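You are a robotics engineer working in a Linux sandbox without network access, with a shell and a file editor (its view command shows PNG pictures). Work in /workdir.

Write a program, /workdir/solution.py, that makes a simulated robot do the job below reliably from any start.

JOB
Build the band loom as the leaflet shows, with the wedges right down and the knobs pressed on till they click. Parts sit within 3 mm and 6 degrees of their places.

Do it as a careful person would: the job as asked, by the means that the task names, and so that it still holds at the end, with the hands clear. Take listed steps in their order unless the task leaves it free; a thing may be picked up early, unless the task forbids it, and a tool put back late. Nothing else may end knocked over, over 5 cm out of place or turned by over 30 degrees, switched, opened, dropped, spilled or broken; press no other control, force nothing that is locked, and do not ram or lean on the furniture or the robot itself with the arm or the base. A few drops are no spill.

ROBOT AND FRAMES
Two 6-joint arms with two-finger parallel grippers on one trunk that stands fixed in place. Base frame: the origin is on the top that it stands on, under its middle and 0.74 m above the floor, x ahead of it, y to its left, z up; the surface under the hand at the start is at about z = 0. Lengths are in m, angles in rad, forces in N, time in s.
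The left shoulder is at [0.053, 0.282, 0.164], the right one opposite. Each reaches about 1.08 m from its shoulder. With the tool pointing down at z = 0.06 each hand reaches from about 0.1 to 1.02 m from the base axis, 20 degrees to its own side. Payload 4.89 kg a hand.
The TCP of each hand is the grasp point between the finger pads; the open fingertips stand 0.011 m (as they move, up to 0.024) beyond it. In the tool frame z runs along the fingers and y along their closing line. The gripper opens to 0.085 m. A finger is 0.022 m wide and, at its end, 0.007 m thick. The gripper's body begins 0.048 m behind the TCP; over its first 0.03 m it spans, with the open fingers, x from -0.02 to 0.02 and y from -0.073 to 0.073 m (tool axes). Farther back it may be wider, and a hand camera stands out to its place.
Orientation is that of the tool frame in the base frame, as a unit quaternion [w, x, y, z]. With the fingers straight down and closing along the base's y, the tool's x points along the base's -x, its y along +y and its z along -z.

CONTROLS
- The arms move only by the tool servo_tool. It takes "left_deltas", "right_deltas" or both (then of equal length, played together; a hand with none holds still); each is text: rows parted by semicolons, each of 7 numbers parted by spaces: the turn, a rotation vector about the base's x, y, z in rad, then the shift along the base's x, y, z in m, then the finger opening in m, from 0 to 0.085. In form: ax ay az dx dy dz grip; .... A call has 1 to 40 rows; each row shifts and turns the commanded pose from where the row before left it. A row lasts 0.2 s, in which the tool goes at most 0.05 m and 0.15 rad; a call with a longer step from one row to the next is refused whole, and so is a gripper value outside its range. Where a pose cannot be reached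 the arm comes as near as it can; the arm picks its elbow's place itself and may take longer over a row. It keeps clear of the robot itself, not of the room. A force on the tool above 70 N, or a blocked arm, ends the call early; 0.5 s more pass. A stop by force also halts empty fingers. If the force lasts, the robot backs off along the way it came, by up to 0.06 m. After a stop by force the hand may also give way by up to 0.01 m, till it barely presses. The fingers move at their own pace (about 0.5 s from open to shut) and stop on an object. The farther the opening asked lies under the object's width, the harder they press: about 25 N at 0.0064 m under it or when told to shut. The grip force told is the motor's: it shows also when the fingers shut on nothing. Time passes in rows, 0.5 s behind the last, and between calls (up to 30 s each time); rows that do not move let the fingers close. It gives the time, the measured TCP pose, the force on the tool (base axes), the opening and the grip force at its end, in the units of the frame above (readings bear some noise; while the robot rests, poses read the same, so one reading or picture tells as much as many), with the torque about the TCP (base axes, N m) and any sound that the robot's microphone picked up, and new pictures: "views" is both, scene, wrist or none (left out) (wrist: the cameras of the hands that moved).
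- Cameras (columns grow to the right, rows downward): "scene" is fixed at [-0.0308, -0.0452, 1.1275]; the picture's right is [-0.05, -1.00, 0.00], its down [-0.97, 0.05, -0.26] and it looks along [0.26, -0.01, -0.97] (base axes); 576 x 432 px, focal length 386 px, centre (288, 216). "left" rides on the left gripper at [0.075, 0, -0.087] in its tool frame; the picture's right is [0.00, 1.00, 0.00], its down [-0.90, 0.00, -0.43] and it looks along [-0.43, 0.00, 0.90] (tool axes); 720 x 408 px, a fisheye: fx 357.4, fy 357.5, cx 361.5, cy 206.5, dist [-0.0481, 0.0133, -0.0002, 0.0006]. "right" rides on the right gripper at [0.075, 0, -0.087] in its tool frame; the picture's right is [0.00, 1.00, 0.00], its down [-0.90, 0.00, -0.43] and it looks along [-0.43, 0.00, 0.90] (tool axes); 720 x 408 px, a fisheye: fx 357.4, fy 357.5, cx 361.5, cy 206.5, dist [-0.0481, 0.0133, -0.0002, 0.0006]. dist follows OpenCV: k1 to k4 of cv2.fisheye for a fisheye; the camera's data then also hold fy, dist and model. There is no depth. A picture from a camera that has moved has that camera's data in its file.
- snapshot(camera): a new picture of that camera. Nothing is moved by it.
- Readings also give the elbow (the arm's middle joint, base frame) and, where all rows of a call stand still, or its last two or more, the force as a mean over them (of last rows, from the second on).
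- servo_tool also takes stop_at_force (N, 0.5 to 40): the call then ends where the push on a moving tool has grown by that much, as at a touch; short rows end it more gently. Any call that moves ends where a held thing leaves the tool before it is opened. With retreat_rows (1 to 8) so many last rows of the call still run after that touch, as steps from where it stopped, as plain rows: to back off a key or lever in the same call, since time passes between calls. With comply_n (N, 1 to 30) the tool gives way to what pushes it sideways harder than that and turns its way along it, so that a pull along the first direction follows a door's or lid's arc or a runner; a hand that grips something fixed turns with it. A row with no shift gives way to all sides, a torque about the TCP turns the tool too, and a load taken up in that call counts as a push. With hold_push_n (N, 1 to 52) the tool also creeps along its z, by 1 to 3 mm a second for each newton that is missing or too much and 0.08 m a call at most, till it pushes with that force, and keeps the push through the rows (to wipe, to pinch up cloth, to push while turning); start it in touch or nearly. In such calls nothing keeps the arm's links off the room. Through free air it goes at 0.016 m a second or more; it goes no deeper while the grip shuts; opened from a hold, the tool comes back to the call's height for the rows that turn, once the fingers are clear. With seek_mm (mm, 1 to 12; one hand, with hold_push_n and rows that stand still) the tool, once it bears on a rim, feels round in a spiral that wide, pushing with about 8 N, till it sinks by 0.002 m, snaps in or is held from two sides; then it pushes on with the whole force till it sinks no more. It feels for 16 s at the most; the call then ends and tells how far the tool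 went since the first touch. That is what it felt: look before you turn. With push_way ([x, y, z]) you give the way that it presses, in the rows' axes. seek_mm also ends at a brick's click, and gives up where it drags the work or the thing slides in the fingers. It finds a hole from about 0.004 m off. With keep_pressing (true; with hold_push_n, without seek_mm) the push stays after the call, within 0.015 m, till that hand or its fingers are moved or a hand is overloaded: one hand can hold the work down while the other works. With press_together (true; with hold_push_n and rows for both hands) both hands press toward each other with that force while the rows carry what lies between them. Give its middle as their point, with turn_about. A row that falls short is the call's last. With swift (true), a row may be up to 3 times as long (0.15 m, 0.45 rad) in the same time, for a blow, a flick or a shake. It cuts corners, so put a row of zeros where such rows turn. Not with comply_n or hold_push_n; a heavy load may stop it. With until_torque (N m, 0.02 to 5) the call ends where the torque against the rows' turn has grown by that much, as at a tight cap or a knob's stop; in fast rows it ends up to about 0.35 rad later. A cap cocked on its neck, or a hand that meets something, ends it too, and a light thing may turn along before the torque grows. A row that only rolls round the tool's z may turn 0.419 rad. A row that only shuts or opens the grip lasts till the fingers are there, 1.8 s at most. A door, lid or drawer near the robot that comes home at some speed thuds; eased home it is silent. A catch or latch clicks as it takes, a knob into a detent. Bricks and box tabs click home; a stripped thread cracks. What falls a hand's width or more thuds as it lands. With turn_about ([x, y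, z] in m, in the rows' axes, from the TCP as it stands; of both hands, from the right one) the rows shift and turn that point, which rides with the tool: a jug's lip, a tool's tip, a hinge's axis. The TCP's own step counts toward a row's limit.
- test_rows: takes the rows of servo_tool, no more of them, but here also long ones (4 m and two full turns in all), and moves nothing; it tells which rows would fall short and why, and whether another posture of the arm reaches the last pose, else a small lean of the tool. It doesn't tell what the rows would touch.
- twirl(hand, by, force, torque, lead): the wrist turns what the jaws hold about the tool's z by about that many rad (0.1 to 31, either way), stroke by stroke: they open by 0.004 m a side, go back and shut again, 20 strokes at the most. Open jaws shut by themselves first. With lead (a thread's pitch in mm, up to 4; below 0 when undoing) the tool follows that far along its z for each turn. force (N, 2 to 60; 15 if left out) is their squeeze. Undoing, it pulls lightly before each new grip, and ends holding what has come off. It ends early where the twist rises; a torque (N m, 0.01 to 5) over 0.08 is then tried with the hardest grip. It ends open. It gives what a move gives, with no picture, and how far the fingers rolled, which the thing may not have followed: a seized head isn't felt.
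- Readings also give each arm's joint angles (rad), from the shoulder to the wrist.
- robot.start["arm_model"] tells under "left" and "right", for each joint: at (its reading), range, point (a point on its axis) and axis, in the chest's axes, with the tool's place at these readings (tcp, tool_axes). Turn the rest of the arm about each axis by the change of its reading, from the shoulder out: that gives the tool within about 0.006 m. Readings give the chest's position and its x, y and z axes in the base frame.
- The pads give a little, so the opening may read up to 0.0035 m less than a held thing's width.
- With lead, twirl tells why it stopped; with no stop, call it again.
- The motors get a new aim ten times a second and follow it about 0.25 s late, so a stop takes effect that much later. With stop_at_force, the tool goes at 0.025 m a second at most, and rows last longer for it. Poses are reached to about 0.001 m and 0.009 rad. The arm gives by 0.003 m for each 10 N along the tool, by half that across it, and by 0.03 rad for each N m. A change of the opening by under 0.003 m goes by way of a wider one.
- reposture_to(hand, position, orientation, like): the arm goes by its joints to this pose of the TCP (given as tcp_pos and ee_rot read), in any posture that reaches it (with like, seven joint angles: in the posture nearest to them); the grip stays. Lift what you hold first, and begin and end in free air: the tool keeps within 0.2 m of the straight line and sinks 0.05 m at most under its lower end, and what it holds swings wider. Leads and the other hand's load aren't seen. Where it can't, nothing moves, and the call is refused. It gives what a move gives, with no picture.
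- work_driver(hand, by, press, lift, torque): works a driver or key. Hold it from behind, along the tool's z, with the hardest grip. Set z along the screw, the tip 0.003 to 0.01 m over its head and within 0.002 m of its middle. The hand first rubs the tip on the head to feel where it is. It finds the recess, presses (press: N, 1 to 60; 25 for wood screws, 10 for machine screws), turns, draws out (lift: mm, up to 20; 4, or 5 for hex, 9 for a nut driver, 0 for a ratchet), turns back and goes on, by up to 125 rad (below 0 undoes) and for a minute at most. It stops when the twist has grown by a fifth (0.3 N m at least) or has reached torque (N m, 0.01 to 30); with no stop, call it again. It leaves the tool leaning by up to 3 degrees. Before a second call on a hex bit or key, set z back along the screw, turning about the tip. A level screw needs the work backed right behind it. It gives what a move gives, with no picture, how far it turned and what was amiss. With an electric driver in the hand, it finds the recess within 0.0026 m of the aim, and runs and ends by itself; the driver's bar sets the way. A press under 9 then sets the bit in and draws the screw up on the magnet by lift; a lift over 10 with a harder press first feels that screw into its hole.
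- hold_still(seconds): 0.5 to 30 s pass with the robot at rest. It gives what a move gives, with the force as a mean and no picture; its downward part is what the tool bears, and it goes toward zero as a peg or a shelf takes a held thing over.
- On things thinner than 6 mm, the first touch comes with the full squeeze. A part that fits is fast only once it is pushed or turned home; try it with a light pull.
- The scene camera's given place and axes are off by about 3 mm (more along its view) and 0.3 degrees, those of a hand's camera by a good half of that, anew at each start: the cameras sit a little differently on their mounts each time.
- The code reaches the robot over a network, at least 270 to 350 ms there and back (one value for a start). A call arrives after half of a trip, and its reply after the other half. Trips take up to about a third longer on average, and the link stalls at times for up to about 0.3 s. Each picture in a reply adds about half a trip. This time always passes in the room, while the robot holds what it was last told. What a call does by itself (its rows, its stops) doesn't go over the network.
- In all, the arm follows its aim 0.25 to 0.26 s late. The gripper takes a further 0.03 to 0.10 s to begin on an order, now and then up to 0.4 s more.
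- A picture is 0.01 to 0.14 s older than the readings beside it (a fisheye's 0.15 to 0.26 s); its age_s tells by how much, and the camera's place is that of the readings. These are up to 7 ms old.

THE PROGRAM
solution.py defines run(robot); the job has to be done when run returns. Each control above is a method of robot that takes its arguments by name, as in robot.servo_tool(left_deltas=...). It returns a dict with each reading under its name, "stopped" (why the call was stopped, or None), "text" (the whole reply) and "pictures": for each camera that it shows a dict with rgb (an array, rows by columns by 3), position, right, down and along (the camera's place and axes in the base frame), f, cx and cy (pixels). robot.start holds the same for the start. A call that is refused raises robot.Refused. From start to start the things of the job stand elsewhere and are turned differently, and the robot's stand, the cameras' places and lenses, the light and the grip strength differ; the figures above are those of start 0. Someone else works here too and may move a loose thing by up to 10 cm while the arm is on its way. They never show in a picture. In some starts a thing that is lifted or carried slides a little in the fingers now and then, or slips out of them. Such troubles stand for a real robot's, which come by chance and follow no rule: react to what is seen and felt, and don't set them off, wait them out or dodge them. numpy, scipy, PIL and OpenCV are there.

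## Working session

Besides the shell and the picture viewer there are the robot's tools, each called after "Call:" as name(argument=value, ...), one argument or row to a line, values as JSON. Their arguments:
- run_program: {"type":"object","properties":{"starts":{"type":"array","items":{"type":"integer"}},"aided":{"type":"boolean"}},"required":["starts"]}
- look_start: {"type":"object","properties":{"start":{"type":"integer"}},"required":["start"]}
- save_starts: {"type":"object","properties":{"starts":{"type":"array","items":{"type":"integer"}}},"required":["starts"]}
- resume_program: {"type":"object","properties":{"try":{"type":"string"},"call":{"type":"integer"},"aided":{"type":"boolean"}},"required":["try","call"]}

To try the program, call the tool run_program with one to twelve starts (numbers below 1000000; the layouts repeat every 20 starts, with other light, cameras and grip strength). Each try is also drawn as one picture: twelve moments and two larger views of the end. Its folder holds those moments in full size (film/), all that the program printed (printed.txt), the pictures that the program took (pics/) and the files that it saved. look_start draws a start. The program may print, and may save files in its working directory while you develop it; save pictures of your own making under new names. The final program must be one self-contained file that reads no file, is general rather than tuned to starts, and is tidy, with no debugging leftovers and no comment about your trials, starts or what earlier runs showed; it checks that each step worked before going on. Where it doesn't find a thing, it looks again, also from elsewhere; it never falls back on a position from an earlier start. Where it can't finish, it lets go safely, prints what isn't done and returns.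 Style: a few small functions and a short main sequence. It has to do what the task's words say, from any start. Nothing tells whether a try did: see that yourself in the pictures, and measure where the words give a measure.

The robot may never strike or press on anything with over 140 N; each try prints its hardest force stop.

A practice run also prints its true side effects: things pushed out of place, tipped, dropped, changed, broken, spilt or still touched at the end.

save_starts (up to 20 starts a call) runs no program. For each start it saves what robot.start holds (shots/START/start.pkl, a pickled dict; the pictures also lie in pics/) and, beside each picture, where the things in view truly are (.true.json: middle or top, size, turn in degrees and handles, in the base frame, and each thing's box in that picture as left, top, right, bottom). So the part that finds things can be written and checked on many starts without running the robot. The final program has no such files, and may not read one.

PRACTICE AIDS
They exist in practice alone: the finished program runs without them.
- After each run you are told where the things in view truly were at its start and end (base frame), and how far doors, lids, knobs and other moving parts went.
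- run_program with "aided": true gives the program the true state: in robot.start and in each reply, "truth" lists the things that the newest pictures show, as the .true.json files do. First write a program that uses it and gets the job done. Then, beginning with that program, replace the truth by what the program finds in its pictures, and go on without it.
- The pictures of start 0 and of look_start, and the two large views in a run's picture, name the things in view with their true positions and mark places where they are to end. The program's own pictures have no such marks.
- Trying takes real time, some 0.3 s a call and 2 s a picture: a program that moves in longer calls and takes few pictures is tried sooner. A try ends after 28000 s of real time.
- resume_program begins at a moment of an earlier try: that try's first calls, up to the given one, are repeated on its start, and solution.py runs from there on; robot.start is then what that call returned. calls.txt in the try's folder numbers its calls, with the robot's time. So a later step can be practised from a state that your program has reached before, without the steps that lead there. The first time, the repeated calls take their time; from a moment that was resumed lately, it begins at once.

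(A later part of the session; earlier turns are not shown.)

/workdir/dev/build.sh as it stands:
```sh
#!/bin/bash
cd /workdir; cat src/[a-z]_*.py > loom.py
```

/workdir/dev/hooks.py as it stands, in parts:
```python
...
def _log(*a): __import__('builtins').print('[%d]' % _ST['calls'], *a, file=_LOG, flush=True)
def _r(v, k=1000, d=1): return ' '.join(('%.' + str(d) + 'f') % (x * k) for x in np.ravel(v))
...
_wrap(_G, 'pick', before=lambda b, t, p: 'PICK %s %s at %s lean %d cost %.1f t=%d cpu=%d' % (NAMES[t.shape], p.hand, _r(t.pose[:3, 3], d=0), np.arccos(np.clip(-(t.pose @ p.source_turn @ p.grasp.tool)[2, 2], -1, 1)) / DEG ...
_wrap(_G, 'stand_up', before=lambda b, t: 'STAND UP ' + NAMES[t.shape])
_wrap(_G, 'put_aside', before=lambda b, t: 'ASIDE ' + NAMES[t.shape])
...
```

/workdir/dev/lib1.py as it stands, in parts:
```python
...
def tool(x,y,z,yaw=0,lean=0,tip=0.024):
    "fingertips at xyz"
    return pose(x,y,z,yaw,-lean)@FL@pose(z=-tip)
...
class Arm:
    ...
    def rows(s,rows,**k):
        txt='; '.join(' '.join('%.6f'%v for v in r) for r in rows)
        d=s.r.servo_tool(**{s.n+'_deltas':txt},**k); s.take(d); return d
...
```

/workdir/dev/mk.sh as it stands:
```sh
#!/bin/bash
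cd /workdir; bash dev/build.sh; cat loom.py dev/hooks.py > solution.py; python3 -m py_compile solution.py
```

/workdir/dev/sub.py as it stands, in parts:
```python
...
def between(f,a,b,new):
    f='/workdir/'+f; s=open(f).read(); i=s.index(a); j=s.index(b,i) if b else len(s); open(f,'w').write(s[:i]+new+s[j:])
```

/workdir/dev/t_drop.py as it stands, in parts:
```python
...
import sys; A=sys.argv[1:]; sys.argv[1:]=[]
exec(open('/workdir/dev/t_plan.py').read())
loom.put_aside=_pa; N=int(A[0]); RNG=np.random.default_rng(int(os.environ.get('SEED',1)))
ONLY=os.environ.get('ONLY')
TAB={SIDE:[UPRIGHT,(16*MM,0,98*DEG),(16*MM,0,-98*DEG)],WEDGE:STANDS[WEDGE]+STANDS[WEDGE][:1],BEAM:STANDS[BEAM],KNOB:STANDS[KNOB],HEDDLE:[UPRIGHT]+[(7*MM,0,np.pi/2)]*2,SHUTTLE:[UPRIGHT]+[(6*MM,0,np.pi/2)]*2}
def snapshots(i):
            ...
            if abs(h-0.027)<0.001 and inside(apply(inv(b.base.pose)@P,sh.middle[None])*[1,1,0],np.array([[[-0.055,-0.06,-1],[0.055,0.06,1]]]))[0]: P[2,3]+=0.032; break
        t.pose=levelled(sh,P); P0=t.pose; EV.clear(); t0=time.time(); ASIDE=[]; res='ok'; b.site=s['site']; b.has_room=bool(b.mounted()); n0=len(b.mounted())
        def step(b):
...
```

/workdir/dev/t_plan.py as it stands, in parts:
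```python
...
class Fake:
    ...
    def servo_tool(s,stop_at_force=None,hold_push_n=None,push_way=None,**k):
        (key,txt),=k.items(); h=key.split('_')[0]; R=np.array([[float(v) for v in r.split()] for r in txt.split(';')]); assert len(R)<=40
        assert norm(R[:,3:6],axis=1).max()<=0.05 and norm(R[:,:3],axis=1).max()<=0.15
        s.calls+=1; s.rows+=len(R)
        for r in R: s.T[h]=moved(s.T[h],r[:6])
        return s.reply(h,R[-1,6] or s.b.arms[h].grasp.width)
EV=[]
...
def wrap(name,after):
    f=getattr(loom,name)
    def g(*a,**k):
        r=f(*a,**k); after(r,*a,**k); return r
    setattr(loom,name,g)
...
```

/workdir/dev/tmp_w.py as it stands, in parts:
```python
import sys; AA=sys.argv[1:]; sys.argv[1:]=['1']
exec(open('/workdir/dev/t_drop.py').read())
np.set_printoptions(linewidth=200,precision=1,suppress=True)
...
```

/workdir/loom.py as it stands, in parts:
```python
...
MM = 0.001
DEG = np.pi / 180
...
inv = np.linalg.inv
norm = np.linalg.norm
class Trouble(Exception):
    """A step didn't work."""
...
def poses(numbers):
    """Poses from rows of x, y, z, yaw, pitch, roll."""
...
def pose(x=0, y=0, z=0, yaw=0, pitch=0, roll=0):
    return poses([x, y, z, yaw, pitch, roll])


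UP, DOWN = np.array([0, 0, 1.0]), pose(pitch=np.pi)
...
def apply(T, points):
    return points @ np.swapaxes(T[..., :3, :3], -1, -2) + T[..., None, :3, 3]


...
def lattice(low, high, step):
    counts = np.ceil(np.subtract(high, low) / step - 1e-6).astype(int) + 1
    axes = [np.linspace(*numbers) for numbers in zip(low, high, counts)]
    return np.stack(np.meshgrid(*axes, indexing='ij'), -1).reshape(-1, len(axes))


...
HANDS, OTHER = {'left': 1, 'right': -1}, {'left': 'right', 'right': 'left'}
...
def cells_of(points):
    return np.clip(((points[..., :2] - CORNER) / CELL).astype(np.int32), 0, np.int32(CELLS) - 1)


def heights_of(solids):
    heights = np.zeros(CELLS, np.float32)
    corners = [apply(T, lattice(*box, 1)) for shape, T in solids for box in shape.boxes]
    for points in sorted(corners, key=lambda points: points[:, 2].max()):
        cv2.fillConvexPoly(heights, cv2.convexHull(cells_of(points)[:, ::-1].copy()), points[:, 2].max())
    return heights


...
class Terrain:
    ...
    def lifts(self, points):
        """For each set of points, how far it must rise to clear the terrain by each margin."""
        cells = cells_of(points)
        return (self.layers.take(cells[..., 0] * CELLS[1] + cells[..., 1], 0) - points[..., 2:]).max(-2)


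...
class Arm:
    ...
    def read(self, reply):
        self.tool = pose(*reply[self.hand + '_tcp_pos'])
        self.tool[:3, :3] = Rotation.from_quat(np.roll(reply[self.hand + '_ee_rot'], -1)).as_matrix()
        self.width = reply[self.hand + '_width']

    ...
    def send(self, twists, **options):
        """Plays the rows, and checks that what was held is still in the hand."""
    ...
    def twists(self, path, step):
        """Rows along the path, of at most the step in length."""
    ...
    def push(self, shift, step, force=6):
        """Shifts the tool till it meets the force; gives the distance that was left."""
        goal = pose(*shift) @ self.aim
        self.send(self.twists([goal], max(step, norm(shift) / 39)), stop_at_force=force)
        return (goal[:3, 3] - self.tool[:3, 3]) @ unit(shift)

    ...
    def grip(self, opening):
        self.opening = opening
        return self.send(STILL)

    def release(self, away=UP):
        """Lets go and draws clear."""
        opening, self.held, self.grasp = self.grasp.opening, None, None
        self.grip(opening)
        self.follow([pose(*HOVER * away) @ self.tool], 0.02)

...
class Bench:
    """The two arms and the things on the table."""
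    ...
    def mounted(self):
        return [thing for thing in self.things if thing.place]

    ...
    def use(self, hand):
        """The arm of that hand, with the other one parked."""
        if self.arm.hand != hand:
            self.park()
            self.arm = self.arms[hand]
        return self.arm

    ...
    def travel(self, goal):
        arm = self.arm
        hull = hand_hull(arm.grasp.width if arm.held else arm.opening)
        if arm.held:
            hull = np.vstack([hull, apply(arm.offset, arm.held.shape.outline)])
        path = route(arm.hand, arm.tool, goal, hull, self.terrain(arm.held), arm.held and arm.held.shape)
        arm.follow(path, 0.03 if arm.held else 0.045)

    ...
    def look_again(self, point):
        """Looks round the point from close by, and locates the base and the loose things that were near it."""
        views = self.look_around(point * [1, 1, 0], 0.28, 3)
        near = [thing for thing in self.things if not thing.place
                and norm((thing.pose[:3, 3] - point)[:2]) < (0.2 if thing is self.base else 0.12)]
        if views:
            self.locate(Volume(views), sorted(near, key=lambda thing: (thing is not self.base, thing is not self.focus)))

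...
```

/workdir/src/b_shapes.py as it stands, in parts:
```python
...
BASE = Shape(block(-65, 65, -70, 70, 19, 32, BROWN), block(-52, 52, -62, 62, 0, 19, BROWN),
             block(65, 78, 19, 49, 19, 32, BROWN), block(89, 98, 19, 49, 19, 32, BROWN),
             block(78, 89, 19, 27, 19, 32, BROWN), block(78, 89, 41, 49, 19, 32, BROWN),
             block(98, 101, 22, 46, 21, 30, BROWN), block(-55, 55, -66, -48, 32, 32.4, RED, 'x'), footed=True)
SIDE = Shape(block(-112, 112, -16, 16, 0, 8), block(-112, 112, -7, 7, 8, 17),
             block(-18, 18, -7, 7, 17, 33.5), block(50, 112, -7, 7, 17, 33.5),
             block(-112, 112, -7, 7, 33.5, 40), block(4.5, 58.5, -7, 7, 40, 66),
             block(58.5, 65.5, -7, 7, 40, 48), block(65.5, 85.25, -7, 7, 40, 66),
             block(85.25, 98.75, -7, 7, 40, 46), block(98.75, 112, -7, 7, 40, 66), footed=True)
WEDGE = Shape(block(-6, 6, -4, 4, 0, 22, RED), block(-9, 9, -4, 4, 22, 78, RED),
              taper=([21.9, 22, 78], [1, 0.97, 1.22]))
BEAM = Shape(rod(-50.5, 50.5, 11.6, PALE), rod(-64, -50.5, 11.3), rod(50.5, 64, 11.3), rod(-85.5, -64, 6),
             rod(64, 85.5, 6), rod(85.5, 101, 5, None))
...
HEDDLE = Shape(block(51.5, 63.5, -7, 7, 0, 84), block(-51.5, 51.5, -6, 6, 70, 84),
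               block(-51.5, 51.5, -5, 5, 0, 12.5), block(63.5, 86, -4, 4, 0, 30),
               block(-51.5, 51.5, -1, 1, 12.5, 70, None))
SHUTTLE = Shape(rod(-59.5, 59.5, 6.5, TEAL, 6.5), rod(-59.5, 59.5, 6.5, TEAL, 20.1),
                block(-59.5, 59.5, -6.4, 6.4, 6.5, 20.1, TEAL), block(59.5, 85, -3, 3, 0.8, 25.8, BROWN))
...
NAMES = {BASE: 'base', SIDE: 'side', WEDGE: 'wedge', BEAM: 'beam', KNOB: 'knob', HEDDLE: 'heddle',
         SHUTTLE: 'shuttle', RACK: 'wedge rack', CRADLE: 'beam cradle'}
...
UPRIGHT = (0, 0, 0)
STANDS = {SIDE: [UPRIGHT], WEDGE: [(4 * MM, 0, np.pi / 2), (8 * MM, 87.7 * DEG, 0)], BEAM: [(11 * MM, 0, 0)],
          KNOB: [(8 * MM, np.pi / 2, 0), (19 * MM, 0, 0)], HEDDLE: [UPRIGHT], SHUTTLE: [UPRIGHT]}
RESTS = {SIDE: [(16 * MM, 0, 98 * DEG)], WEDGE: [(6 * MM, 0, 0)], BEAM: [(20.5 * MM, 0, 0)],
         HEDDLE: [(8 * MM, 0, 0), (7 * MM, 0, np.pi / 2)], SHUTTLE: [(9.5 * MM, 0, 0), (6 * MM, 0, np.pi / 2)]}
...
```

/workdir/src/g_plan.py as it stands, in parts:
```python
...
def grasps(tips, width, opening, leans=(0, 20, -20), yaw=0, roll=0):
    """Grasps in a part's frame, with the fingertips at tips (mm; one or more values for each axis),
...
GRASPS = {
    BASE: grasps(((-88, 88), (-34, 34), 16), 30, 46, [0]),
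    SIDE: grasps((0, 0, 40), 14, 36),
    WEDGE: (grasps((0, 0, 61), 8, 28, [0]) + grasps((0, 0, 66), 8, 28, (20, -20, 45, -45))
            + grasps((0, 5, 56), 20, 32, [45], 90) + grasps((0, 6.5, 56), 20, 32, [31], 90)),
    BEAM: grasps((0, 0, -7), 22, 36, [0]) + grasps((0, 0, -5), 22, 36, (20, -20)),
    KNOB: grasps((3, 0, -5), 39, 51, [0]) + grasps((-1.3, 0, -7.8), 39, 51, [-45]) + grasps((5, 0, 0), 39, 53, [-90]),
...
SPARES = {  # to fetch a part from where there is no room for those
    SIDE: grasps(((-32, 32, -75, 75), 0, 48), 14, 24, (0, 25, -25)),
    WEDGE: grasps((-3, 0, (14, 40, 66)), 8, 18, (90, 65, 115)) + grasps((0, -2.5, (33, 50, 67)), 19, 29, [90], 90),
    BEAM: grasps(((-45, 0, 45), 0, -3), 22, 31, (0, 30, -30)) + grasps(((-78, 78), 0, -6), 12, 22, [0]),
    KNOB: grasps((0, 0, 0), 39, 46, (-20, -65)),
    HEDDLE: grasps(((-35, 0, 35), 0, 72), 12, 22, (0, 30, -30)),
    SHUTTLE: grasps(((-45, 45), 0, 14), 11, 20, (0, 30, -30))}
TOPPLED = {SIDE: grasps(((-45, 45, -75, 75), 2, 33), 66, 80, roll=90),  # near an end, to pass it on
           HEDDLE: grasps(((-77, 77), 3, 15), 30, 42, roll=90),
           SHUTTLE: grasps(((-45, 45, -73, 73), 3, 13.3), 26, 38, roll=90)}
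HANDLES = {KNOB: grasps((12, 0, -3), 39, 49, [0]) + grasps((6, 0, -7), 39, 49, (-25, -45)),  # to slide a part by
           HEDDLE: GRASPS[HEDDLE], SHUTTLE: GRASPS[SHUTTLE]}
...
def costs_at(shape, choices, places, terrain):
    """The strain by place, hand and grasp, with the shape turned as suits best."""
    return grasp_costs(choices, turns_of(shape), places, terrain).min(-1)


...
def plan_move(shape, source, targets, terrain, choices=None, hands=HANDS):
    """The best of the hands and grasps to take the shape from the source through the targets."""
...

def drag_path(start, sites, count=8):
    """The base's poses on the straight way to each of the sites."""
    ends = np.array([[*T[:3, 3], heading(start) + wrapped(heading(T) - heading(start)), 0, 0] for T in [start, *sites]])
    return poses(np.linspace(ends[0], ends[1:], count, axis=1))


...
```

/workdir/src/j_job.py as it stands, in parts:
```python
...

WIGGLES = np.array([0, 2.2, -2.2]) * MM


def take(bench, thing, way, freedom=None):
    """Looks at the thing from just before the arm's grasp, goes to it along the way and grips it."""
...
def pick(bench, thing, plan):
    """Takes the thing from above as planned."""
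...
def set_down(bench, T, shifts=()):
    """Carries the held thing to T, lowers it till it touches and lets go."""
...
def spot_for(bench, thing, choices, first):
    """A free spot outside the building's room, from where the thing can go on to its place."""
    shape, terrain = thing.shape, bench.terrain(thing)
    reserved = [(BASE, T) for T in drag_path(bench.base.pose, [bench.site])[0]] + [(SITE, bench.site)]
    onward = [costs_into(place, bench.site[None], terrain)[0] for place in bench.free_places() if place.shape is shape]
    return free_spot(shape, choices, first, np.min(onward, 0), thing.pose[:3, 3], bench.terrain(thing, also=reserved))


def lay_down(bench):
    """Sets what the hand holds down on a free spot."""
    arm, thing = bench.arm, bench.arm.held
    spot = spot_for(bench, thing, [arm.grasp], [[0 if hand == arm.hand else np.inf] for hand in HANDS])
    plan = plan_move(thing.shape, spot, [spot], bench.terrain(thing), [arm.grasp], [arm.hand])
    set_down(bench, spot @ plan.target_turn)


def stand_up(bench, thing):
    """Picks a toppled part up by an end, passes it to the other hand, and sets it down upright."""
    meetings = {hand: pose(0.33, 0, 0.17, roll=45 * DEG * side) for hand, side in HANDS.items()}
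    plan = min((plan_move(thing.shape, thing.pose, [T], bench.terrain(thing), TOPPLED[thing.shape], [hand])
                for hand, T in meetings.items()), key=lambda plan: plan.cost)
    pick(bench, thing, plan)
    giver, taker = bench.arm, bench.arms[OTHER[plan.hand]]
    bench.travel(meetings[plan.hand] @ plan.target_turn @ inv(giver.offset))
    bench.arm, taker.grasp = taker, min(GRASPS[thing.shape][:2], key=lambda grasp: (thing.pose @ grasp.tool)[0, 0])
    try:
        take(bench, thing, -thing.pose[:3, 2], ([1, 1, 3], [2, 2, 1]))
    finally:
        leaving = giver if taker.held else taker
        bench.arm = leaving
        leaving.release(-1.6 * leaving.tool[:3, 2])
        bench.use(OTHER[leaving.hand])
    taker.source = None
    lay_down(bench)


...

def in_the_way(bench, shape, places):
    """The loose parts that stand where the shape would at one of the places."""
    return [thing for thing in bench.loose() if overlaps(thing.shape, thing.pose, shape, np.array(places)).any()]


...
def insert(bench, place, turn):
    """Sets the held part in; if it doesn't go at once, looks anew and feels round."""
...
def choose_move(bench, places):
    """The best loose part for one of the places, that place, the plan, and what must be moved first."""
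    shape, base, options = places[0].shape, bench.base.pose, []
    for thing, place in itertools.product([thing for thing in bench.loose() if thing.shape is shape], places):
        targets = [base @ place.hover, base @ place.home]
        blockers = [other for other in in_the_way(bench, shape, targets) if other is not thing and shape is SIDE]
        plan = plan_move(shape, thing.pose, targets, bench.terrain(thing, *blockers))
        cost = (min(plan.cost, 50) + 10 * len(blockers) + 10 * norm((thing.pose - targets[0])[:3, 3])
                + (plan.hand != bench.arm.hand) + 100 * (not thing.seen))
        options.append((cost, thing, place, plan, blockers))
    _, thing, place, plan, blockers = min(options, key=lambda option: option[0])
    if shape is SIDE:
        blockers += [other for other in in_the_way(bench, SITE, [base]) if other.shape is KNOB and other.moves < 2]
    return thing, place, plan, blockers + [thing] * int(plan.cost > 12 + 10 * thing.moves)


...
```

```bash
cd /workdir; cat > /tmp/e6.py <<'E'
import sys; sys.path.insert(0,'/workdir/dev'); from sub import *
between('src/g_plan.py',"    WEDGE: (grasps((0, 0, 61)","    BEAM: grasps((0, 0, -7)","""    WEDGE: grasps((0, 0, 61), 8, 28, [0]) + grasps((0, 0, 66), 8, 28, (20, -20, 45, -45)),
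""")
sub('src/g_plan.py',"8, 18, (90, 65, 115)) + grasps((0, -2.5, (33, 50, 67)), 19, 29, [90], 90),","8, 18, (90, 65, 115)),")
between('src/g_plan.py',"TOPPLED = {","HANDLES =","""TOPPLED = {  # near an end, to pass it to the other hand
    SIDE: grasps(((-45, 45, -75, 75), 2, 33), 66, 80, roll=90),
    WEDGE: grasps((0, -2.5, (32, 41)), 18, 28, [90], 90) + grasps((0, 1, 36), 18, 28, (70, 110), 90),
    HEDDLE: grasps(((-77, 77), 3, 15), 30, 42, roll=90),
    SHUTTLE: grasps(((-45, 45, -73, 73), 3, 13.3), 26, 38, roll=90)}
PRESSES = [grasp for yaw in range(0, 180, 30) for grasp in grasps((0, 0, 0), 0, 0, [0], yaw)]  # with shut fingers
""")
sub('src/b_shapes.py',"WEDGE: [(4 * MM, 0, np.pi / 2), (8 * MM, 87.7 * DEG, 0)]","WEDGE: [(8 * MM, 87.7 * DEG, 0)]")
sub('src/b_shapes.py',"WEDGE: [(6 * MM, 0, 0)], BEAM: [(20.5 * MM, 0, 0)],","WEDGE: [(6 * MM, 0, 0), (4 * MM, 0, np.pi / 2)], BEAM: [(20.5 * MM, 0, 0)],")
between('src/j_job.py',"def stand_up(","def in_the_way",'''def stand_up(bench, thing, plan, meeting):
    """Picks a toppled part up by an end, passes it to the other hand, and sets it down the right way."""
    pick(bench, thing, plan)
    giver, taker = bench.arm, bench.arms[OTHER[plan.hand]]
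    bench.travel(meeting @ plan.target_turn @ inv(giver.offset))
    choices = GRASPS[WEDGE][-4:] if thing.shape is WEDGE else GRASPS[thing.shape][:2]
    second = plan_move(thing.shape, thing.pose, [thing.pose], bench.terrain(thing), choices, [taker.hand])
    bench.arm, taker.grasp, thing.pose = taker, second.grasp, thing.pose @ second.source_turn
    try:
        take(bench, thing, -thing.pose[:3, 2], ([1, 1, 3], [2, 2, 1]))
    finally:
        leaving = giver if taker.held else taker
        bench.arm = leaving
        leaving.release(-1.6 * leaving.tool[:3, 2])
        bench.use(OTHER[leaving.hand])
    taker.source = None
    lay_down(bench)


def nudge(bench, thing):
    """Presses on the thing with shut fingers and slides it to where they have room to grip it."""
    shape, terrain = thing.shape, bench.terrain(thing)
    slide = best_slide(shape, thing.pose, terrain)
    tops = apply(thing.pose, shape.core[shape.colour][:12])
    tops[:, 2] = heights_of([(shape, thing.pose)])[tuple(cells_of(tops).T)]
    plan, top = min(((plan_move(BASE, pose(*top), [slide @ pose(*top)], terrain, PRESSES), top) for top in tops),
                    key=lambda option: option[0].cost + 30 * norm(option[1] - tops.mean(0)))
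    if not np.isfinite(plan.cost):
        raise Trouble(f'there is no way to move the {NAMES[shape]}')
    arm = bench.use(plan.hand)
    arm.grasp, arm.opening = plan.grasp, 0
    bench.travel(pose(*top + 0.02 * UP) @ plan.grasp.tool)
    arm.push(-min(0.035, top[2] + 0.018) * UP, 2 * MM, 3)
    arm.send(arm.twists([slide @ arm.aim], 4 * MM), hold_push_n=3)
    arm.release()
    thing.pose, thing.seen = slide @ thing.pose, False
    bench.look_again(thing.pose[:3, 3])


def put_aside(bench, thing):
    """Moves the thing to a free spot where it can be taken well."""
    bench.focus, shape, terrain = thing, thing.shape, bench.terrain(thing)
    thing.moves += 1
    if thing.moves > 8:
        raise Trouble(f'no good spot was found for the {NAMES[shape]}')
    for choices, limit in (GRASPS[shape], 8), (GRASPS[shape] + SPARES[shape], np.inf):
        first = costs_at(shape, choices, thing.pose[None], terrain)[0]
        if first.min() < limit:
            spot = spot_for(bench, thing, choices, first)
            plan = plan_move(shape, thing.pose, [spot], terrain, choices)
            pick(bench, thing, plan)
            return set_down(bench, spot @ plan.target_turn)
    plans = [plan_move(shape, thing.pose, [MEETINGS[hand]], terrain, TOPPLED[shape], [hand])
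             for hand in HANDS if shape in TOPPLED]
    for plan in sorted(plans, key=lambda plan: plan.cost):
        if np.isfinite(plan.cost):
            return stand_up(bench, thing, plan, MEETINGS[plan.hand])
    nudge(bench, thing)


''')
sub('src/j_job.py',"WIGGLES = np.array([0, 2.2, -2.2]) * MM\n","""WIGGLES = np.array([0, 2.2, -2.2]) * MM
MEETINGS = {hand: pose(0.33, 0, 0.17, roll=45 * DEG * side) for hand, side in HANDS.items()}  # where it passes a part on
""")
sub('src/j_job.py',"+ (plan.hand != bench.arm.hand) + 100 * (not thing.seen))","+ (plan.hand != bench.arm.hand) + 200 * (not thing.seen) - 100 * (thing is bench.focus))")
sub('src/g_plan.py',"def drag_path(",'''def best_slide(shape, T, terrain):
    """The shift along the table, with nothing in its way, after which the shape is easiest to grip."""
    shifts = lattice((-0.06, -0.06, 0), (0.06, 0.06, 0), 0.02)
    shifts = shifts[norm(shifts, axis=1) > 0.03]
    ways = apply(T, shape.outline) + np.linspace(0.2 * shifts, shifts, 5, axis=1)[:, :, None]
    slides = poses(np.c_[shifts, 0 * shifts])
    costs = costs_at(shape, GRASPS[shape] + SPARES[shape] + TOPPLED.get(shape, []), slides @ T, terrain).min((1, 2))
    blocked = (terrain.lifts(ways) > 0).mean(1) @ [200, 4, 2, 1]
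    return slides[np.argmin(np.minimum(costs, 20) + blocked + 20 * norm(shifts, axis=1))]


def drag_path(''')
sub('dev/hooks.py',"before=lambda b, t: 'STAND UP ' + NAMES[t.shape])","before=lambda b, t, *a: 'STAND UP ' + NAMES[t.shape])\n_wrap(_G, 'nudge', before=lambda b, t: 'NUDGE %s at %s' % (NAMES[t.shape], _r(t.pose[:3, 3], d=0)), after=lambda r, b, t: '  nudged to ' + _r(t.pose[:3, 3], d=0))\n_wrap(_G, 'set_down', before=lambda b, T, *a: '  set down at ' + _r(T[:3, 3], d=0))")
sub('dev/t_plan.py',"ims=[]","wrap('nudge',lambda r,b,t:(EV.append(' NUDGE'),setattr(t,'seen',True)))\nims=[]")
sub('dev/t_plan.py',"R[-1,6] or s.b.arms[h].grasp.width)","R[-1,6] or getattr(s.b.arms[h].grasp,'width',0))")
sub('dev/t_drop.py',"WEDGE:STANDS[WEDGE]+STANDS[WEDGE][:1]","WEDGE:STANDS[WEDGE]+RESTS[WEDGE][1:]*2")
sub('dev/t_drop.py',"n0=len(b.mounted())","b.focus=t")
E
python3 /tmp/e6.py; bash dev/build.sh; export OMP_NUM_THREADS=1 ONLY=wedge; (timeout 560 python3 dev/t_drop.py 20 0 1 > /tmp/d1.txt 2>&1 &); timeout 560 python3 dev/t_drop.py 20 12 14 > /tmp/d2.txt 2>&1; cut -c1-200 /tmp/d1.txt /tmp/d2.txt
```

```text
0 0 wedge rest [ 4  0 90] at [319 114   4]  Rwe^167^167* Lwe/42^86 ok 15s
0 1 wedge rest [ 4  0 90] at [257 -43  36]  Lwe^167^167* Rwe/42^86 ok 7s
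0 2 wedge rest [ 4  0 90] at [172  20   4]  NUDGE* Rwe^167^167* Lwe/42^87 ok 14s
0 3 wedge rest [ 8 88  0] at [319 165   8]  Lwe^30* Lwe/42^82 ok 23s
0 4 wedge rest [ 4  0 90] at [350 166   4]  Lwe^167^167* Lwe/42^82 ok 15s
0 5 wedge rest [ 8 88  0] at [242 122   8]  Lwe/22^41* Lwe/42^87 ok 15s
0 6 wedge rest [ 4  0 90] at [325 165   4]  Lwe^167^167* Lwe/42^82 ok 16s
0 7 wedge rest [ 4  0 90] at [277 124   4]  Lwe^167^167* Rwe/42^85 ok 18s
0 8 wedge rest [ 8 88  0] at [300  70   8]  Lwe^50* Lwe/42^82 ok 18s
0 9 wedge rest [ 4  0 90] at [335 -42  36]  Rwe^167^167* Lwe/42^86 ok 13s
0 10 wedge rest [ 4  0 90] at [301 125   4]  Lwe^167^167* Rwe/42^85 ok 14s
0 11 wedge rest [ 8 88  0] at [198 128   8]  Lwe/22^48* Rwe/42^90 ok 8s
0 12 wedge rest [ 4  0 90] at [177   6   4]  Lwe/19^167^167* Rwe/42^85 ok 7s
0 13 wedge rest [ 4  0 90] at [212 -10   4]  NUDGE* Rwe^167^167* Lwe/42^89 ok 19s
0 14 wedge rest [ 4  0 90] at [352 135   4]  Lwe^167^167* Lwe/42^85 ok 13s
0 15 wedge rest [ 8 88  0] at [304 104   8]  Lwe^45* Lwe/42^82 ok 13s
0 16 wedge rest [ 4  0 90] at [152 -46   4]  Rwe^167^167* Lwe/42^88 ok 10s
0 17 wedge rest [ 4  0 90] at [225  -9  36]  Lwe^167^167* Rwe/42^86 ok 12s
0 18 wedge rest [ 8 88  0] at [180  72   8]  Lwe^84* Rwe/42^87 ok 10s
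0 19 wedge rest [ 8 88  0] at [ 283 -135    8]  NUDGE* Rwe^27* Rwe/42^85 ok 16s
1 0 wedge rest [ 4  0 90] at [212 228   4]  Lwe/19^167^167* Rwe/42^83 ok 9s
1 1 wedge rest [ 4  0 90] at [373 248   4]  Lwe^167^167* Rwe/42^85 ok 18s
1 2 wedge rest [ 8 88  0] at [182 178   8]  Rwe^101* Rwe/42^83 ok 9s
1 3 wedge rest [ 4  0 90] at [410 250   4]  Lwe^167^167* Rwe/42^84 ok 11s
1 4 wedge rest [ 8 88  0] at [381 157   8]  NUDGE* Lwe^52* Lwe/42^84 ok 27s
1 5 wedge rest [ 4  0 90] at [312 141   4]  Lwe/19^167^167* Rwe/42^86 ok 18s
1 6 wedge rest [ 4  0 90] at [193 153   4]  NUDGE* Lwe/20^167^167* Rwe/42^84 ok 13s
1 7 wedge rest [ 8 88  0] at [451  97   8]  Lwe/27^79* Lwe/42^88 ok 11s
1 8 wedge rest [ 8 88  0] at [334 261   8]  Lwe^33* Lwe/42^84 ok 18s
1 9 wedge rest [ 4  0 90] at [233 278   4]  Lwe/19^167^167* Rwe/42^83 ok 7s
1 10 wedge rest [ 4  0 90] at [392 -19  36]  NUDGE* Rwe^167^167* Lwe/42^86 ok 15s
1 11 wedge rest [ 8 88  0] at [317 263   8]  Lwe^45* Lwe/42^86 ok 12s
1 12 wedge rest [ 4  0 90] at [354 263   4]  Lwe/19^167^167* Rwe/42^86 ok 18s
1 13 wedge rest [ 4  0 90] at [355   2  36]  Rwe^167^167* Lwe/42^87 ok 9s
1 14 wedge rest [ 4  0 90] at [193 206   4]  NUDGE* Rwe^167^167* Lwe/42^91 ok 12s
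1 15 wedge rest [ 4  0 90] at [411  46   4]  Rwe/19^167^167* Lwe/42^86 ok 9s
1 16 wedge rest [ 4  0 90] at [408 226   4]  Lwe^167^167* Rwe/42^86 ok 18s
1 17 wedge rest [ 4  0 90] at [256 163   4]  NUDGE* Lwe/19^167^167* Rwe/42^85 ok 19s
1 18 wedge rest [ 4  0 90] at [214  28  36]  Rwe^167^167* Lwe/42^86 ok 7s
12 0 wedge rest [ 4  0 90] at [441 192   4]  Lwe^167^167* Rwe/42^84 ok 15s
12 1 wedge rest [ 4  0 90] at [268  59  36]  Lwe^167^167* Lwe/42^92 ok 10s
12 2 wedge rest [ 4  0 90] at [437 255   4]  Lwe^167^167* Rwe/42^84 ok 19s
12 3 wedge rest [ 4  0 90] at [399 213   4]  Lwe^167^167* Rwe/42^88 ok 13s
12 4 wedge rest [ 4  0 90] at [264 222   4]  Lwe^167^167* Rwe/42^91 ok 12s
12 5 wedge rest [ 4  0 90] at [461 222   4]  Lwe^167^167* Rwe/42^91 ok 10s
12 6 wedge rest [ 4  0 90] at [396  70   4]  Lwe/19^167^167* Rwe/42^89 ok 14s
12 7 wedge rest [ 4  0 90] at [467 137   4]  Lwe^167^167* Rwe/42^88 ok 15s
12 8 wedge rest [ 4  0 90] at [330 240   4]  NUDGE* Lwe^167^167* Lwe/42^100 ok 13s
12 9 wedge rest [ 8 88  0] at [400 238   8]  Lwe^102* Lwe/42^84 ok 18s
12 10 wedge rest [ 4  0 90] at [431  93   4]  NUDGE* Lwe^167^167* Rwe/42^87 ok 27s
12 11 wedge rest [ 4  0 90] at [374 198   4]  Lwe^167^167* Rwe/42^90 ok 8s
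12 12 wedge rest [ 8 88  0] at [207 115  40]  Lwe/42^84* Lwe/42^85 ok 9s
12 13 wedge rest [ 8 88  0] at [171  58   8]  NUDGE* Lwe^108* Lwe/42^85 ok 15s
12 14 wedge rest [ 4  0 90] at [402  70   4]  Lwe^167^167* Rwe/42^88 ok 17s
12 15 wedge rest [ 8 88  0] at [381 167   8]  Lwe^102* Lwe/42^82 ok 23s
12 16 wedge rest [ 4  0 90] at [144  18   4]  NUDGE* Lwe^167^167* Rwe/42^90 ok 16s
12 17 wedge rest [ 4  0 90] at [454 245   4]  Lwe^167^167* Rwe/42^86 ok 24s
12 18 wedge rest [ 8 88  0] at [316 245   8]  Lwe^80* Lwe/42^84 ok 7s
12 19 wedge rest [ 8 88  0] at [456 209   8]  Lwe^109* Lwe/42^103 ok 19s
14 0 wedge rest [ 8 88  0] at [ 154 -144    8]  Rwe/27^45* Rwe/42^102 ok 8s
14 1 wedge rest [ 4  0 90] at [ 407 -314   36]  NUDGE* Rwe^167^167* Rwe/42^85 ok 30s
14 2 wedge rest [ 4  0 90] at [ 239 -460    4]  FAIL there is no way to move the wedge 5s
14 3 wedge rest [ 4  0 90] at [ 334 -255    4]  Rwe/20^167^167* Rwe/42^84 ok 20s
14 4 wedge rest [ 4  0 90] at [ 330 -403   36]  NUDGE* Rwe^167^167* Rwe/42^85 ok 16s
14 5 wedge rest [ 8 88  0] at [ 385 -141    8]  Rwe^27* Rwe/42^85 ok 19s
14 6 wedge rest [ 4  0 90] at [ 245 -138    4]  Lwe^167^167* Rwe/42^86 ok 12s
14 7 wedge rest [ 8 88  0] at [ 390 -246    8]  NUDGE* Rwe^53* Rwe/42^85 ok 24s
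14 8 wedge rest [ 8 88  0] at [ 291 -482    8]  NUDGE* Rwe/42^85 ok 8s
14 9 wedge rest [ 8 88  0] at [ 368 -134    8]  Rwe^53* Rwe/42^85 ok 18s
14 10 wedge rest [ 8 88  0] at [ 184 -143    8]  Rwe^45* Rwe/42^107 ok 11s
14 11 wedge rest [ 4  0 90] at [ 215 -367   36]  Rwe/19^167^167* Rwe/42^100 ok 6s
14 12 wedge rest [ 4  0 90] at [ 400 -266    4]  NUDGE* Rwe^167^167* Rwe/42^85 ok 24s
14 13 wedge rest [ 8 88  0] at [ 294 -192    8]  Rwe/42^87 ok 6s
14 14 wedge rest [ 4  0 90] at [ 227 -343    4]  FAIL there is no way to move the wedge 5s
14 15 wedge rest [ 8 88  0] at [ 294 -185    8]  Rwe^43* Rwe/42^87 ok 12s
14 16 wedge rest [ 8 88  0] at [ 158 -199    8]  Rwe/27^82* Rwe/42^85 ok 8s
```

```bash
cd /workdir; cat > /tmp/e7.py <<'E'
import sys; sys.path.insert(0,'/workdir/dev'); from sub import *
between('src/g_plan.py',"PRESSES =","HANDLES =","""PRESSES = [grasp._replace(tool=pose(yaw=yaw * DEG) @ grasp.tool) for yaw in range(0, 360, 40)  # with shut fingers
           for grasp in grasps((0, 0, 0), 0, 0, [0])[:1] + grasps((-9.5, 0, 5.5), 0, 0, [30])]
""")
sub('src/j_job.py',"4 * MM), hold_push_n=3)","4 * MM), hold_push_n=3, push_way=[0, 0, -1])")
E
python3 /tmp/e7.py; bash dev/build.sh; export OMP_NUM_THREADS=1 ONLY=beam,knob,heddle,shuttle,side; (timeout 1700 python3 dev/t_drop.py 12 0 1 3 4 7 10 > /tmp/d1.txt 2>&1 &); timeout 1700 python3 dev/t_drop.py 12 14 8 13 16 19 18 > /tmp/d2.txt 2>&1; cat /tmp/d1.txt /tmp/d2.txt | grep -c " ok"; grep -h -E "FAIL|CRASH|NUDGE" /tmp/d1.txt /tmp/d2.txt | cut -c1-200
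```

```text
Still running in the background as job /tmp/bash_jobs.1000/62a6f41bb04b (pid 8410).
```

```bash
cd /workdir; cat >> dev/hooks.py <<'E'

# ---- practice drops: DROPS = {shape name: (nth carry, share of the path, knock)}; chosen by the start's layout
DROPS = {}
_CNT = {}
_travel = Bench.travel
def _tv(b, goal):
    arm = b.arm
    if not (arm.held and DROPS and _sys._getframe(1).f_code.co_name == 'mount'): return _travel(b, goal)
    n = NAMES[arm.held.shape]; _CNT[n] = _CNT.get(n, 0) + 1
    if n not in DROPS or _CNT[n] != DROPS[n][0]: return _travel(b, goal)
    rng = np.random.default_rng(int(abs(_ST['t']) * 1000) % 100000)
    share = DROPS[n][1] or rng.uniform(0.25, 1.0); f0 = arm.follow
    def f1(path, step=0.04):
        del arm.follow
        k = max(1, min(len(path) - 1, int(share * len(path)))); rows = arm.twists(path[:k], step)
        while len(rows) > 30: arm.send(rows[:30]); rows = rows[30:]
        more = arm.twists(path[:k + 1], step)[-1:] if False else rows[-1:]
        txt = '; '.join(' '.join('%.6f' % v for v in [*r, o]) for r, o in [(r, 0) for r in rows] + [(more[0] * 0.5, arm.grasp.width + 0.012)] + [(more[0] * 0.2, arm.grasp.width + 0.012)] * 2)
        arm.read(arm.robot.servo_tool(**{arm.hand + '_deltas': txt})); arm.aim = arm.tool
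        arm.held.pose = arm.tool @ arm.offset; _log('DROP', n, 'share %.2f at' % share, _r(arm.held.pose[:3, 3], d=0)); arm.held = None
        raise Trouble('the %s was dropped for practice' % n)
    arm.follow = f1
    return _travel(b, goal)
Bench.travel = _tv
E
cat dev/mk.sh
```

```text
#!/bin/bash
cd /workdir; bash dev/build.sh; cat loom.py dev/hooks.py > solution.py; python3 -m py_compile solution.py
```

```bash
cd /workdir; cat > dev/mkd.sh <<'E'
#!/bin/bash
# like mk.sh, with practice drops
cd /workdir; bash dev/mk.sh; echo "MAX_TROUBLES = 16; DROPS = ${1:-dict(side=(1, None), wedge=(2, None), beam=(1, None), knob=(1, None), heddle=(1, None), shuttle=(1, None))\}}" | sed 's/}$//' >> solution.py; python3 -m py_compile solution.py; tail -1 solution.py
E
bash dev/mkd.sh
```

```text
MAX_TROUBLES = 16; DROPS = dict(side=(1, None), wedge=(2, None), beam=(1, None), knob=(1, None), heddle=(1, None), shuttle=(1, None))
```

```bash
cat /tmp/d1.txt /tmp/d2.txt | grep -c " ok"; grep -h -E "FAIL|CRASH|NUDGE" /tmp/d1.txt /tmp/d2.txt | cut -c1-200; tail -qn1 /tmp/d1.txt /tmp/d2.txt | cut -c1-100
```

```text
94
1 6 beam rest [11  0  0] at [494 -20  11]  NUDGE* Rbe^55* Rbe^87 ok 20s
3 9 side rest [ 16   0 -98] at [300 127  16]  NUDGE* Rsi^158^158* Lsi^24 ok 16s
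14 8 heddle rest [ 7  0 90] at [ 321 -540    7]  NUDGE* Rhe^162^165* Rhe^110 ok 14s
8 7 side rest [16  0 98] at [ 169 -194   16]  NUDGE* Rsi/21^158^158* Rsi^37 ok 18s
8 8 heddle rest [ 7  0 90] at [122  23   7]  NUDGE* Rhe^162^165* Rhe^109 ok 15s
7 4 shuttle rest [0 0 0] at [ 341 -380    0]  Rsh^123 ok 2s
16 4 side rest [ 16   0 -98] at [303  85  16] site 0,0,0 Rsi^158^158* Lsi^41 ok 43s
```

Call:
run_program(
  starts=[110,119,104,112,103,101],
  aided=true,
)

```text
start 110: the program ran to its end; ended at 2738 s after 712 calls; force stops 0; side effects: none; picture: runs/028_start110/film.png
truly, at the start (base frame, m): loom base middle [0.278, 0.06, 0.016], turned -171.0 degrees; loom side middle [0.338, 0.192, 0.033], turned -90.0 degrees; loom side middle [0.222, -0.091, 0.033], turned -97.0 degrees; loom wedge middle [0.192, 0.249, 0.045], turned -71.0 degrees; loom wedge middle [0.239, 0.265, 0.045], turned -71.0 degrees; loom wedge middle [0.286, 0.281, 0.045], turned -71.0 degrees; loom wedge middle [0.333, 0.297, 0.045], turned -71.0 degrees; heddle middle [0.24, 0.339, 0.05], turned 19.0 degrees; loom beam middle [0.337, -0.188, 0.02], turned -91.0 degrees; loom beam middle [0.336, -0.243, 0.02], turned -91.0 degrees; stick shuttle middle [0.293, -0.377, 0.014], turned 26.0 degrees; beam knob middle [0.452, 0.131, 0.008], turned 137.0 degrees; beam knob middle [0.436, 0.051, 0.008], turned -122.0 degrees; yarn peg middle [0.43, 0.48, 0.058], turned -90.0 degrees; loom leaflet middle [0.609, 0.044, 0.133], turned -92.0 degrees; yarn peg middle [0.37, 0.48, 0.058], turned -90.0 degrees
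truly, at the end (base frame, m): loom base middle [0.255, 0.059, 0.016], turned 176.0 degrees; loom side middle [0.328, 0.053, 0.033], turned 176.0 degrees; loom side middle [0.182, 0.065, 0.033], turned 175.0 degrees; loom wedge middle [0.174, 0.099, 0.049], turned -5.0 degrees; loom wedge middle [0.169, 0.031, 0.049], turned -5.0 degrees; loom wedge middle [0.337, 0.017, 0.05], turned 176.0 degrees; loom wedge middle [0.342, 0.087, 0.049], turned -3.0 degrees; heddle middle [0.253, 0.027, 0.062], turned -5.0 degrees; loom beam middle [0.243, -0.032, 0.052], turned -95.0 degrees; loom beam middle [0.252, 0.152, 0.052], turned -94.0 degrees; stick shuttle middle [0.293, -0.377, 0.014], turned 26.0 degrees; beam knob middle [0.158, -0.025, 0.052], turned 85.0 degrees; beam knob middle [0.168, 0.159, 0.052], turned -94.0 degrees; yarn peg middle [0.43, 0.48, 0.058], turned -90.0 degrees; yarn peg middle [0.37, 0.48, 0.058], turned -90.0 degrees; yarn peg middle [0.31, 0.48, 0.058], turned -90.0 degrees
Not done: heddle not in place, shuttle not in place.

start 119: the program ran to its end; ended at 1468 s after 439 calls; force stops 0; side effects: none; picture: runs/028_start119/film.png
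truly, at the start (base frame, m): loom base middle [0.26, -0.076, 0.016], turned 67.0 degrees; loom side middle [0.332, 0.109, 0.033], turned 94.0 degrees; loom side middle [0.452, -0.287, 0.033], turned 178.0 degrees; loom wedge middle [0.157, 0.227, 0.045], turned -106.0 degrees; loom wedge middle [0.205, 0.214, 0.045], turned -106.0 degrees; loom wedge middle [0.253, 0.2, 0.045], turned -106.0 degrees; loom wedge middle [0.302, 0.187, 0.045], turned -106.0 degrees; heddle middle [0.248, 0.274, 0.05], turned -16.0 degrees; loom beam middle [0.319, -0.25, 0.02], turned -104.0 degrees; loom beam middle [0.307, -0.304, 0.02], turned -104.0 degrees; stick shuttle middle [0.303, -0.488, 0.014], turned 51.0 degrees; beam knob middle [0.407, 0.043, 0.008], turned -176.0 degrees; beam knob middle [0.413, -0.063, 0.008], turned -91.0 degrees; loom leaflet middle [0.599, -0.093, 0.133], turned -90.0 degrees; yarn peg middle [0.43, 0.38, 0.058], turned -90.0 degrees; yarn peg middle [0.37, 0.38, 0.058], turned -90.0 degrees
truly, at the end (base frame, m): loom base middle [0.265, 0.006, 0.016], turned 105.0 degrees; loom side middle [0.246, 0.076, 0.033], turned 106.0 degrees; loom side middle [0.283, -0.065, 0.033], turned 106.0 degrees; loom wedge middle [0.253, -0.085, 0.049], turned -74.0 degrees; loom wedge middle [0.21, 0.078, 0.049], turned -75.0 degrees; loom wedge middle [0.319, -0.067, 0.049], turned -75.0 degrees; loom wedge middle [0.275, 0.096, 0.049], turned -74.0 degrees; heddle middle [0.423, -0.002, 0.041], turned -115.0 degrees; loom beam middle [0.354, 0.041, 0.045], turned -149.0 degrees; loom beam middle [0.174, -0.012, 0.052], turned -166.0 degrees; stick shuttle middle [0.303, -0.488, 0.014], turned 51.0 degrees; beam knob middle [0.314, 0.107, 0.082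], turned 147.0 degrees; beam knob middle [0.153, 0.07, 0.052], turned -166.0 degrees; yarn peg middle [0.43, 0.38, 0.058], turned -90.0 degrees; yarn peg middle [0.37, 0.38, 0.058], turned -90.0 degrees; yarn peg middle [0.31, 0.38, 0.058], turned -90.0 degrees
Not done: heddle not in place, shuttle not in place.

start 104: the program ran to its end; ended at 1580 s after 423 calls; force stops 0; side effects: loom beam1 on the floor; picture: runs/028_start104/film.png
truly, at the start (base frame, m): loom base middle [0.285, 0.023, 0.016], turned -79.0 degrees; loom side middle [0.3, 0.212, 0.033], turned -89.0 degrees; loom side middle [0.325, -0.125, 0.033], turned -90.0 degrees; loom wedge middle [0.177, 0.306, 0.045], turned -102.0 degrees; loom wedge middle [0.226, 0.295, 0.045], turned -102.0 degrees; loom wedge middle [0.275, 0.285, 0.045], turned -102.0 degrees; loom wedge middle [0.324, 0.274, 0.045], turned -102.0 degrees; heddle middle [0.265, 0.358, 0.05], turned -12.0 degrees; loom beam middle [0.328, -0.183, 0.02], turned -96.0 degrees; loom beam middle [0.322, -0.238, 0.02], turned -96.0 degrees; stick shuttle middle [0.227, -0.397, 0.014], turned -168.0 degrees; beam knob middle [0.417, 0.145, 0.008], turned 180.0 degrees; beam knob middle [0.419, -0.029, 0.008], turned -98.0 degrees; yarn peg middle [0.43, 0.48, 0.058], turned -90.0 degrees; loom leaflet middle [0.584, 0.07, 0.133], turned -91.0 degrees; yarn peg middle [0.37, 0.48, 0.058], turned -90.0 degrees
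truly, at the end (base frame, m): loom base middle [0.287, 0.029, 0.016], turned -79.0 degrees; loom side middle [0.274, 0.1, 0.033], turned -79.0 degrees; loom side middle [0.301, -0.042, 0.033], turned -79.0 degrees; loom wedge middle [0.27, -0.06, 0.049], turned -79.0 degrees; loom wedge middle [0.239, 0.105, 0.049], turned -79.0 degrees; loom wedge middle [0.336, -0.047, 0.049], turned 100.0 degrees; loom wedge middle [0.304, 0.118, 0.049], turned -79.0 degrees; heddle middle [0.266, 0.359, 0.05], turned -12.0 degrees; loom beam middle [0.199, 0.003, 0.052], turned 11.0 degrees; stick shuttle middle [0.227, -0.397, 0.014], turned -168.0 degrees; beam knob middle [0.417, 0.145, 0.008], turned 180.0 degrees; beam knob middle [0.49, -0.247, 0.02], turned -108.0 degrees; yarn peg middle [0.43, 0.48, 0.058], turned -90.0 degrees; yarn peg middle [0.37, 0.48, 0.058], turned -90.0 degrees; yarn peg middle [0.31, 0.48, 0.058], turned -90.0 degrees; yarn peg middle [0.25, 0.48, 0.058], turned -90.0 degrees
Not done: beam not in place, knob not in place, knob not in

start 112: the program ran to its end; ended at 1366 s after 431 calls; force stops 0; side effects: none; picture: runs/028_start112/film.png
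truly, at the start (base frame, m): loom base middle [0.232, 0.026, 0.016], turned 10.0 degrees; loom side middle [0.22, 0.287, 0.033], turned 25.0 degrees; loom side middle [0.29, -0.104, 0.033], turned -94.0 degrees; loom wedge middle [0.349, 0.303, 0.045], turned -100.0 degrees; loom wedge middle [0.398, 0.294, 0.045], turned -100.0 degrees; loom wedge middle [0.447, 0.285, 0.045], turned -100.0 degrees; loom wedge middle [0.497, 0.276, 0.045], turned -100.0 degrees; heddle middle [0.435, 0.358, 0.05], turned -10.0 degrees; loom beam middle [0.263, -0.179, 0.02], turned -94.0 degrees; loom beam middle [0.259, -0.234, 0.02], turned -94.0 degrees; stick shuttle middle [0.355, -0.36, 0.014], turned -178.0 degrees; beam knob middle [0.456, 0.057, 0.008], turned -60.0 degrees; beam knob middle [0.45, -0.085, 0.008], turned -101.0 degrees; loom leaflet middle [0.612, 0.011, 0.133], turned -90.0 degrees; yarn peg middle [0.43, 0.48, 0.058], turned -90.0 degrees; yarn peg middle [0.37, 0.48, 0.058], turned -90.0 degrees
truly, at the end (base frame, m): loom base middle [0.281, 0.056, 0.016], turned -7.0 degrees; loom side middle [0.353, 0.047, 0.033], turned -7.0 degrees; loom side middle [0.208, 0.066, 0.033], turned -7.0 degrees; loom wedge middle [0.201, 0.101, 0.049], turned 173.0 degrees; loom wedge middle [0.368, 0.079, 0.049], turned 172.0 degrees; loom wedge middle [0.36, 0.012, 0.049], turned 173.0 degrees; loom wedge middle [0.193, 0.034, 0.049], turned 173.0 degrees; heddle middle [0.281, 0.057, 0.082], turned -7.0 degrees; loom beam middle [0.277, -0.036, 0.052], turned -97.0 degrees; loom beam middle [0.301, 0.147, 0.052], turned 83.0 degrees; stick shuttle middle [0.273, -0.005, 0.061], turned 173.0 degrees; beam knob middle [0.385, 0.137, 0.052], turned -97.0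 degrees; beam knob middle [0.361, -0.047, 0.052], turned -97.0 degrees; yarn peg middle [0.43, 0.48, 0.058], turned -90.0 degrees; yarn peg middle [0.37, 0.48, 0.058], turned -90.0 degrees; yarn peg middle [0.31, 0.48, 0.058], turned -90.0 degrees
The loom is built.

start 103: the program ran to its end; ended at 2252 s after 622 calls; force stops 0; side effects: none; picture: runs/028_start103/film.png
truly, at the start (base frame, m): loom base middle [0.193, 0.031, 0.016], turned 112.0 degrees; loom side middle [0.325, 0.185, 0.033], turned -90.0 degrees; loom side middle [0.315, -0.138, 0.033], turned -87.0 degrees; loom wedge middle [0.223, 0.233, 0.045], turned -90.0 degrees; loom wedge middle [0.273, 0.233, 0.045], turned -90.0 degrees; loom wedge middle [0.323, 0.234, 0.045], turned -90.0 degrees; loom wedge middle [0.373, 0.234, 0.045], turned -90.0 degrees; heddle middle [0.297, 0.303, 0.05], turned 0.0 degrees; loom beam middle [0.317, -0.223, 0.02], turned -70.0 degrees; loom beam middle [0.335, -0.275, 0.02], turned -70.0 degrees; stick shuttle middle [0.361, -0.322, 0.023], turned 20.0 degrees; beam knob middle [0.365, 0.082, 0.008], turned -108.0 degrees; beam knob middle [0.343, 0.001, 0.008], turned 99.0 degrees; yarn peg middle [0.43, 0.48, 0.058], turned -90.0 degrees; loom leaflet middle [0.602, 0.064, 0.133], turned -90.0 degrees; yarn peg middle [0.37, 0.48, 0.058], turned -90.0 degrees
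truly, at the end (base frame, m): loom base middle [0.223, 0.002, 0.016], turned 98.0 degrees; loom side middle [0.214, 0.075, 0.033], turned -82.0 degrees; loom side middle [0.233, -0.07, 0.033], turned -81.0 degrees; loom wedge middle [0.201, -0.086, 0.05], turned -81.0 degrees; loom wedge middle [0.268, -0.076, 0.049], turned -81.0 degrees; loom wedge middle [0.246, 0.091, 0.049], turned -82.0 degrees; loom wedge middle [0.178, 0.082, 0.049], turned 98.0 degrees; heddle middle [0.297, 0.305, 0.05], turned 0.0 degrees; loom beam middle [0.313, 0.025, 0.052], turned -172.0 degrees; loom beam middle [0.132, -0.004, 0.052], turned -173.0 degrees; stick shuttle middle [0.361, -0.324, 0.023], turned 20.0 degrees; beam knob middle [0.121, 0.08, 0.052], turned 7.0 degrees; beam knob middle [0.301, 0.121, 0.012], turned 24.0 degrees; yarn peg middle [0.43, 0.48, 0.058], turned -90.0 degrees; yarn peg middle [0.37, 0.48, 0.058], turned -90.0 degrees; yarn peg middle [0.31, 0.48, 0.058], turned -90.0 degrees
Not done: knob not in place, heddle not in place, shuttle no

start 101: the program ran to its end; ended at 2620 s after 678 calls; force stops 2, the hardest at 83 N; side effects: none; picture: runs/028_start101/film.png
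truly, at the start (base frame, m): loom base middle [0.301, 0.046, 0.016], turned -95.0 degrees; loom side middle [0.283, 0.209, 0.033], turned -82.0 degrees; loom side middle [0.338, -0.13, 0.033], turned -90.0 degrees; loom wedge middle [0.283, 0.289, 0.045], turned -72.0 degrees; loom wedge middle [0.331, 0.305, 0.045], turned -72.0 degrees; loom wedge middle [0.378, 0.32, 0.045], turned -72.0 degrees; loom wedge middle [0.426, 0.336, 0.045], turned -72.0 degrees; heddle middle [0.333, 0.379, 0.05], turned 18.0 degrees; loom beam middle [0.378, -0.217, 0.02], turned -109.0 degrees; loom beam middle [0.359, -0.269, 0.02], turned -109.0 degrees; stick shuttle middle [0.35, -0.322, 0.023], turned -19.0 degrees; beam knob middle [0.427, 0.048, 0.008], turned 115.0 degrees; beam knob middle [0.45, -0.024, 0.008], turned -94.0 degrees; yarn peg middle [0.43, 0.48, 0.058], turned -90.0 degrees; loom leaflet middle [0.605, 0.065, 0.133], turned -89.0 degrees; yarn peg middle [0.37, 0.48, 0.058], turned -90.0 degrees
truly, at the end (base frame, m): loom base middle [0.279, 0.047, 0.016], turned -96.0 degrees; loom side middle [0.286, 0.119, 0.033], turned -97.0 degrees; loom side middle [0.271, -0.026, 0.033], turned -96.0 degrees; loom wedge middle [0.236, -0.034, 0.049], turned -96.0 degrees; loom wedge middle [0.253, 0.135, 0.049], turned -97.0 degrees; loom wedge middle [0.321, 0.127, 0.049], turned -97.0 degrees; loom wedge middle [0.303, -0.041, 0.049], turned -96.0 degrees; heddle middle [0.312, 0.409, 0.03], turned 5.0 degrees; loom beam middle [0.369, 0.026, 0.052], turned 82.0 degrees; loom beam middle [0.186, 0.051, 0.052], turned -6.0 degrees; stick shuttle middle [0.35, -0.322, 0.023], turned -19.0 degrees; beam knob middle [0.36, -0.058, 0.052], turned -6.0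 degrees; beam knob middle [0.178, -0.033, 0.052], turned -6.0 degrees; yarn peg middle [0.404, 0.477, 0.058], turned -117.0 degrees; yarn peg middle [0.345, 0.48, 0.058], turned -93.0 degrees; yarn peg middle [0.285, 0.485, 0.058], turned -97.0 degrees
Not done: heddle not in place, shuttle not in place.
```

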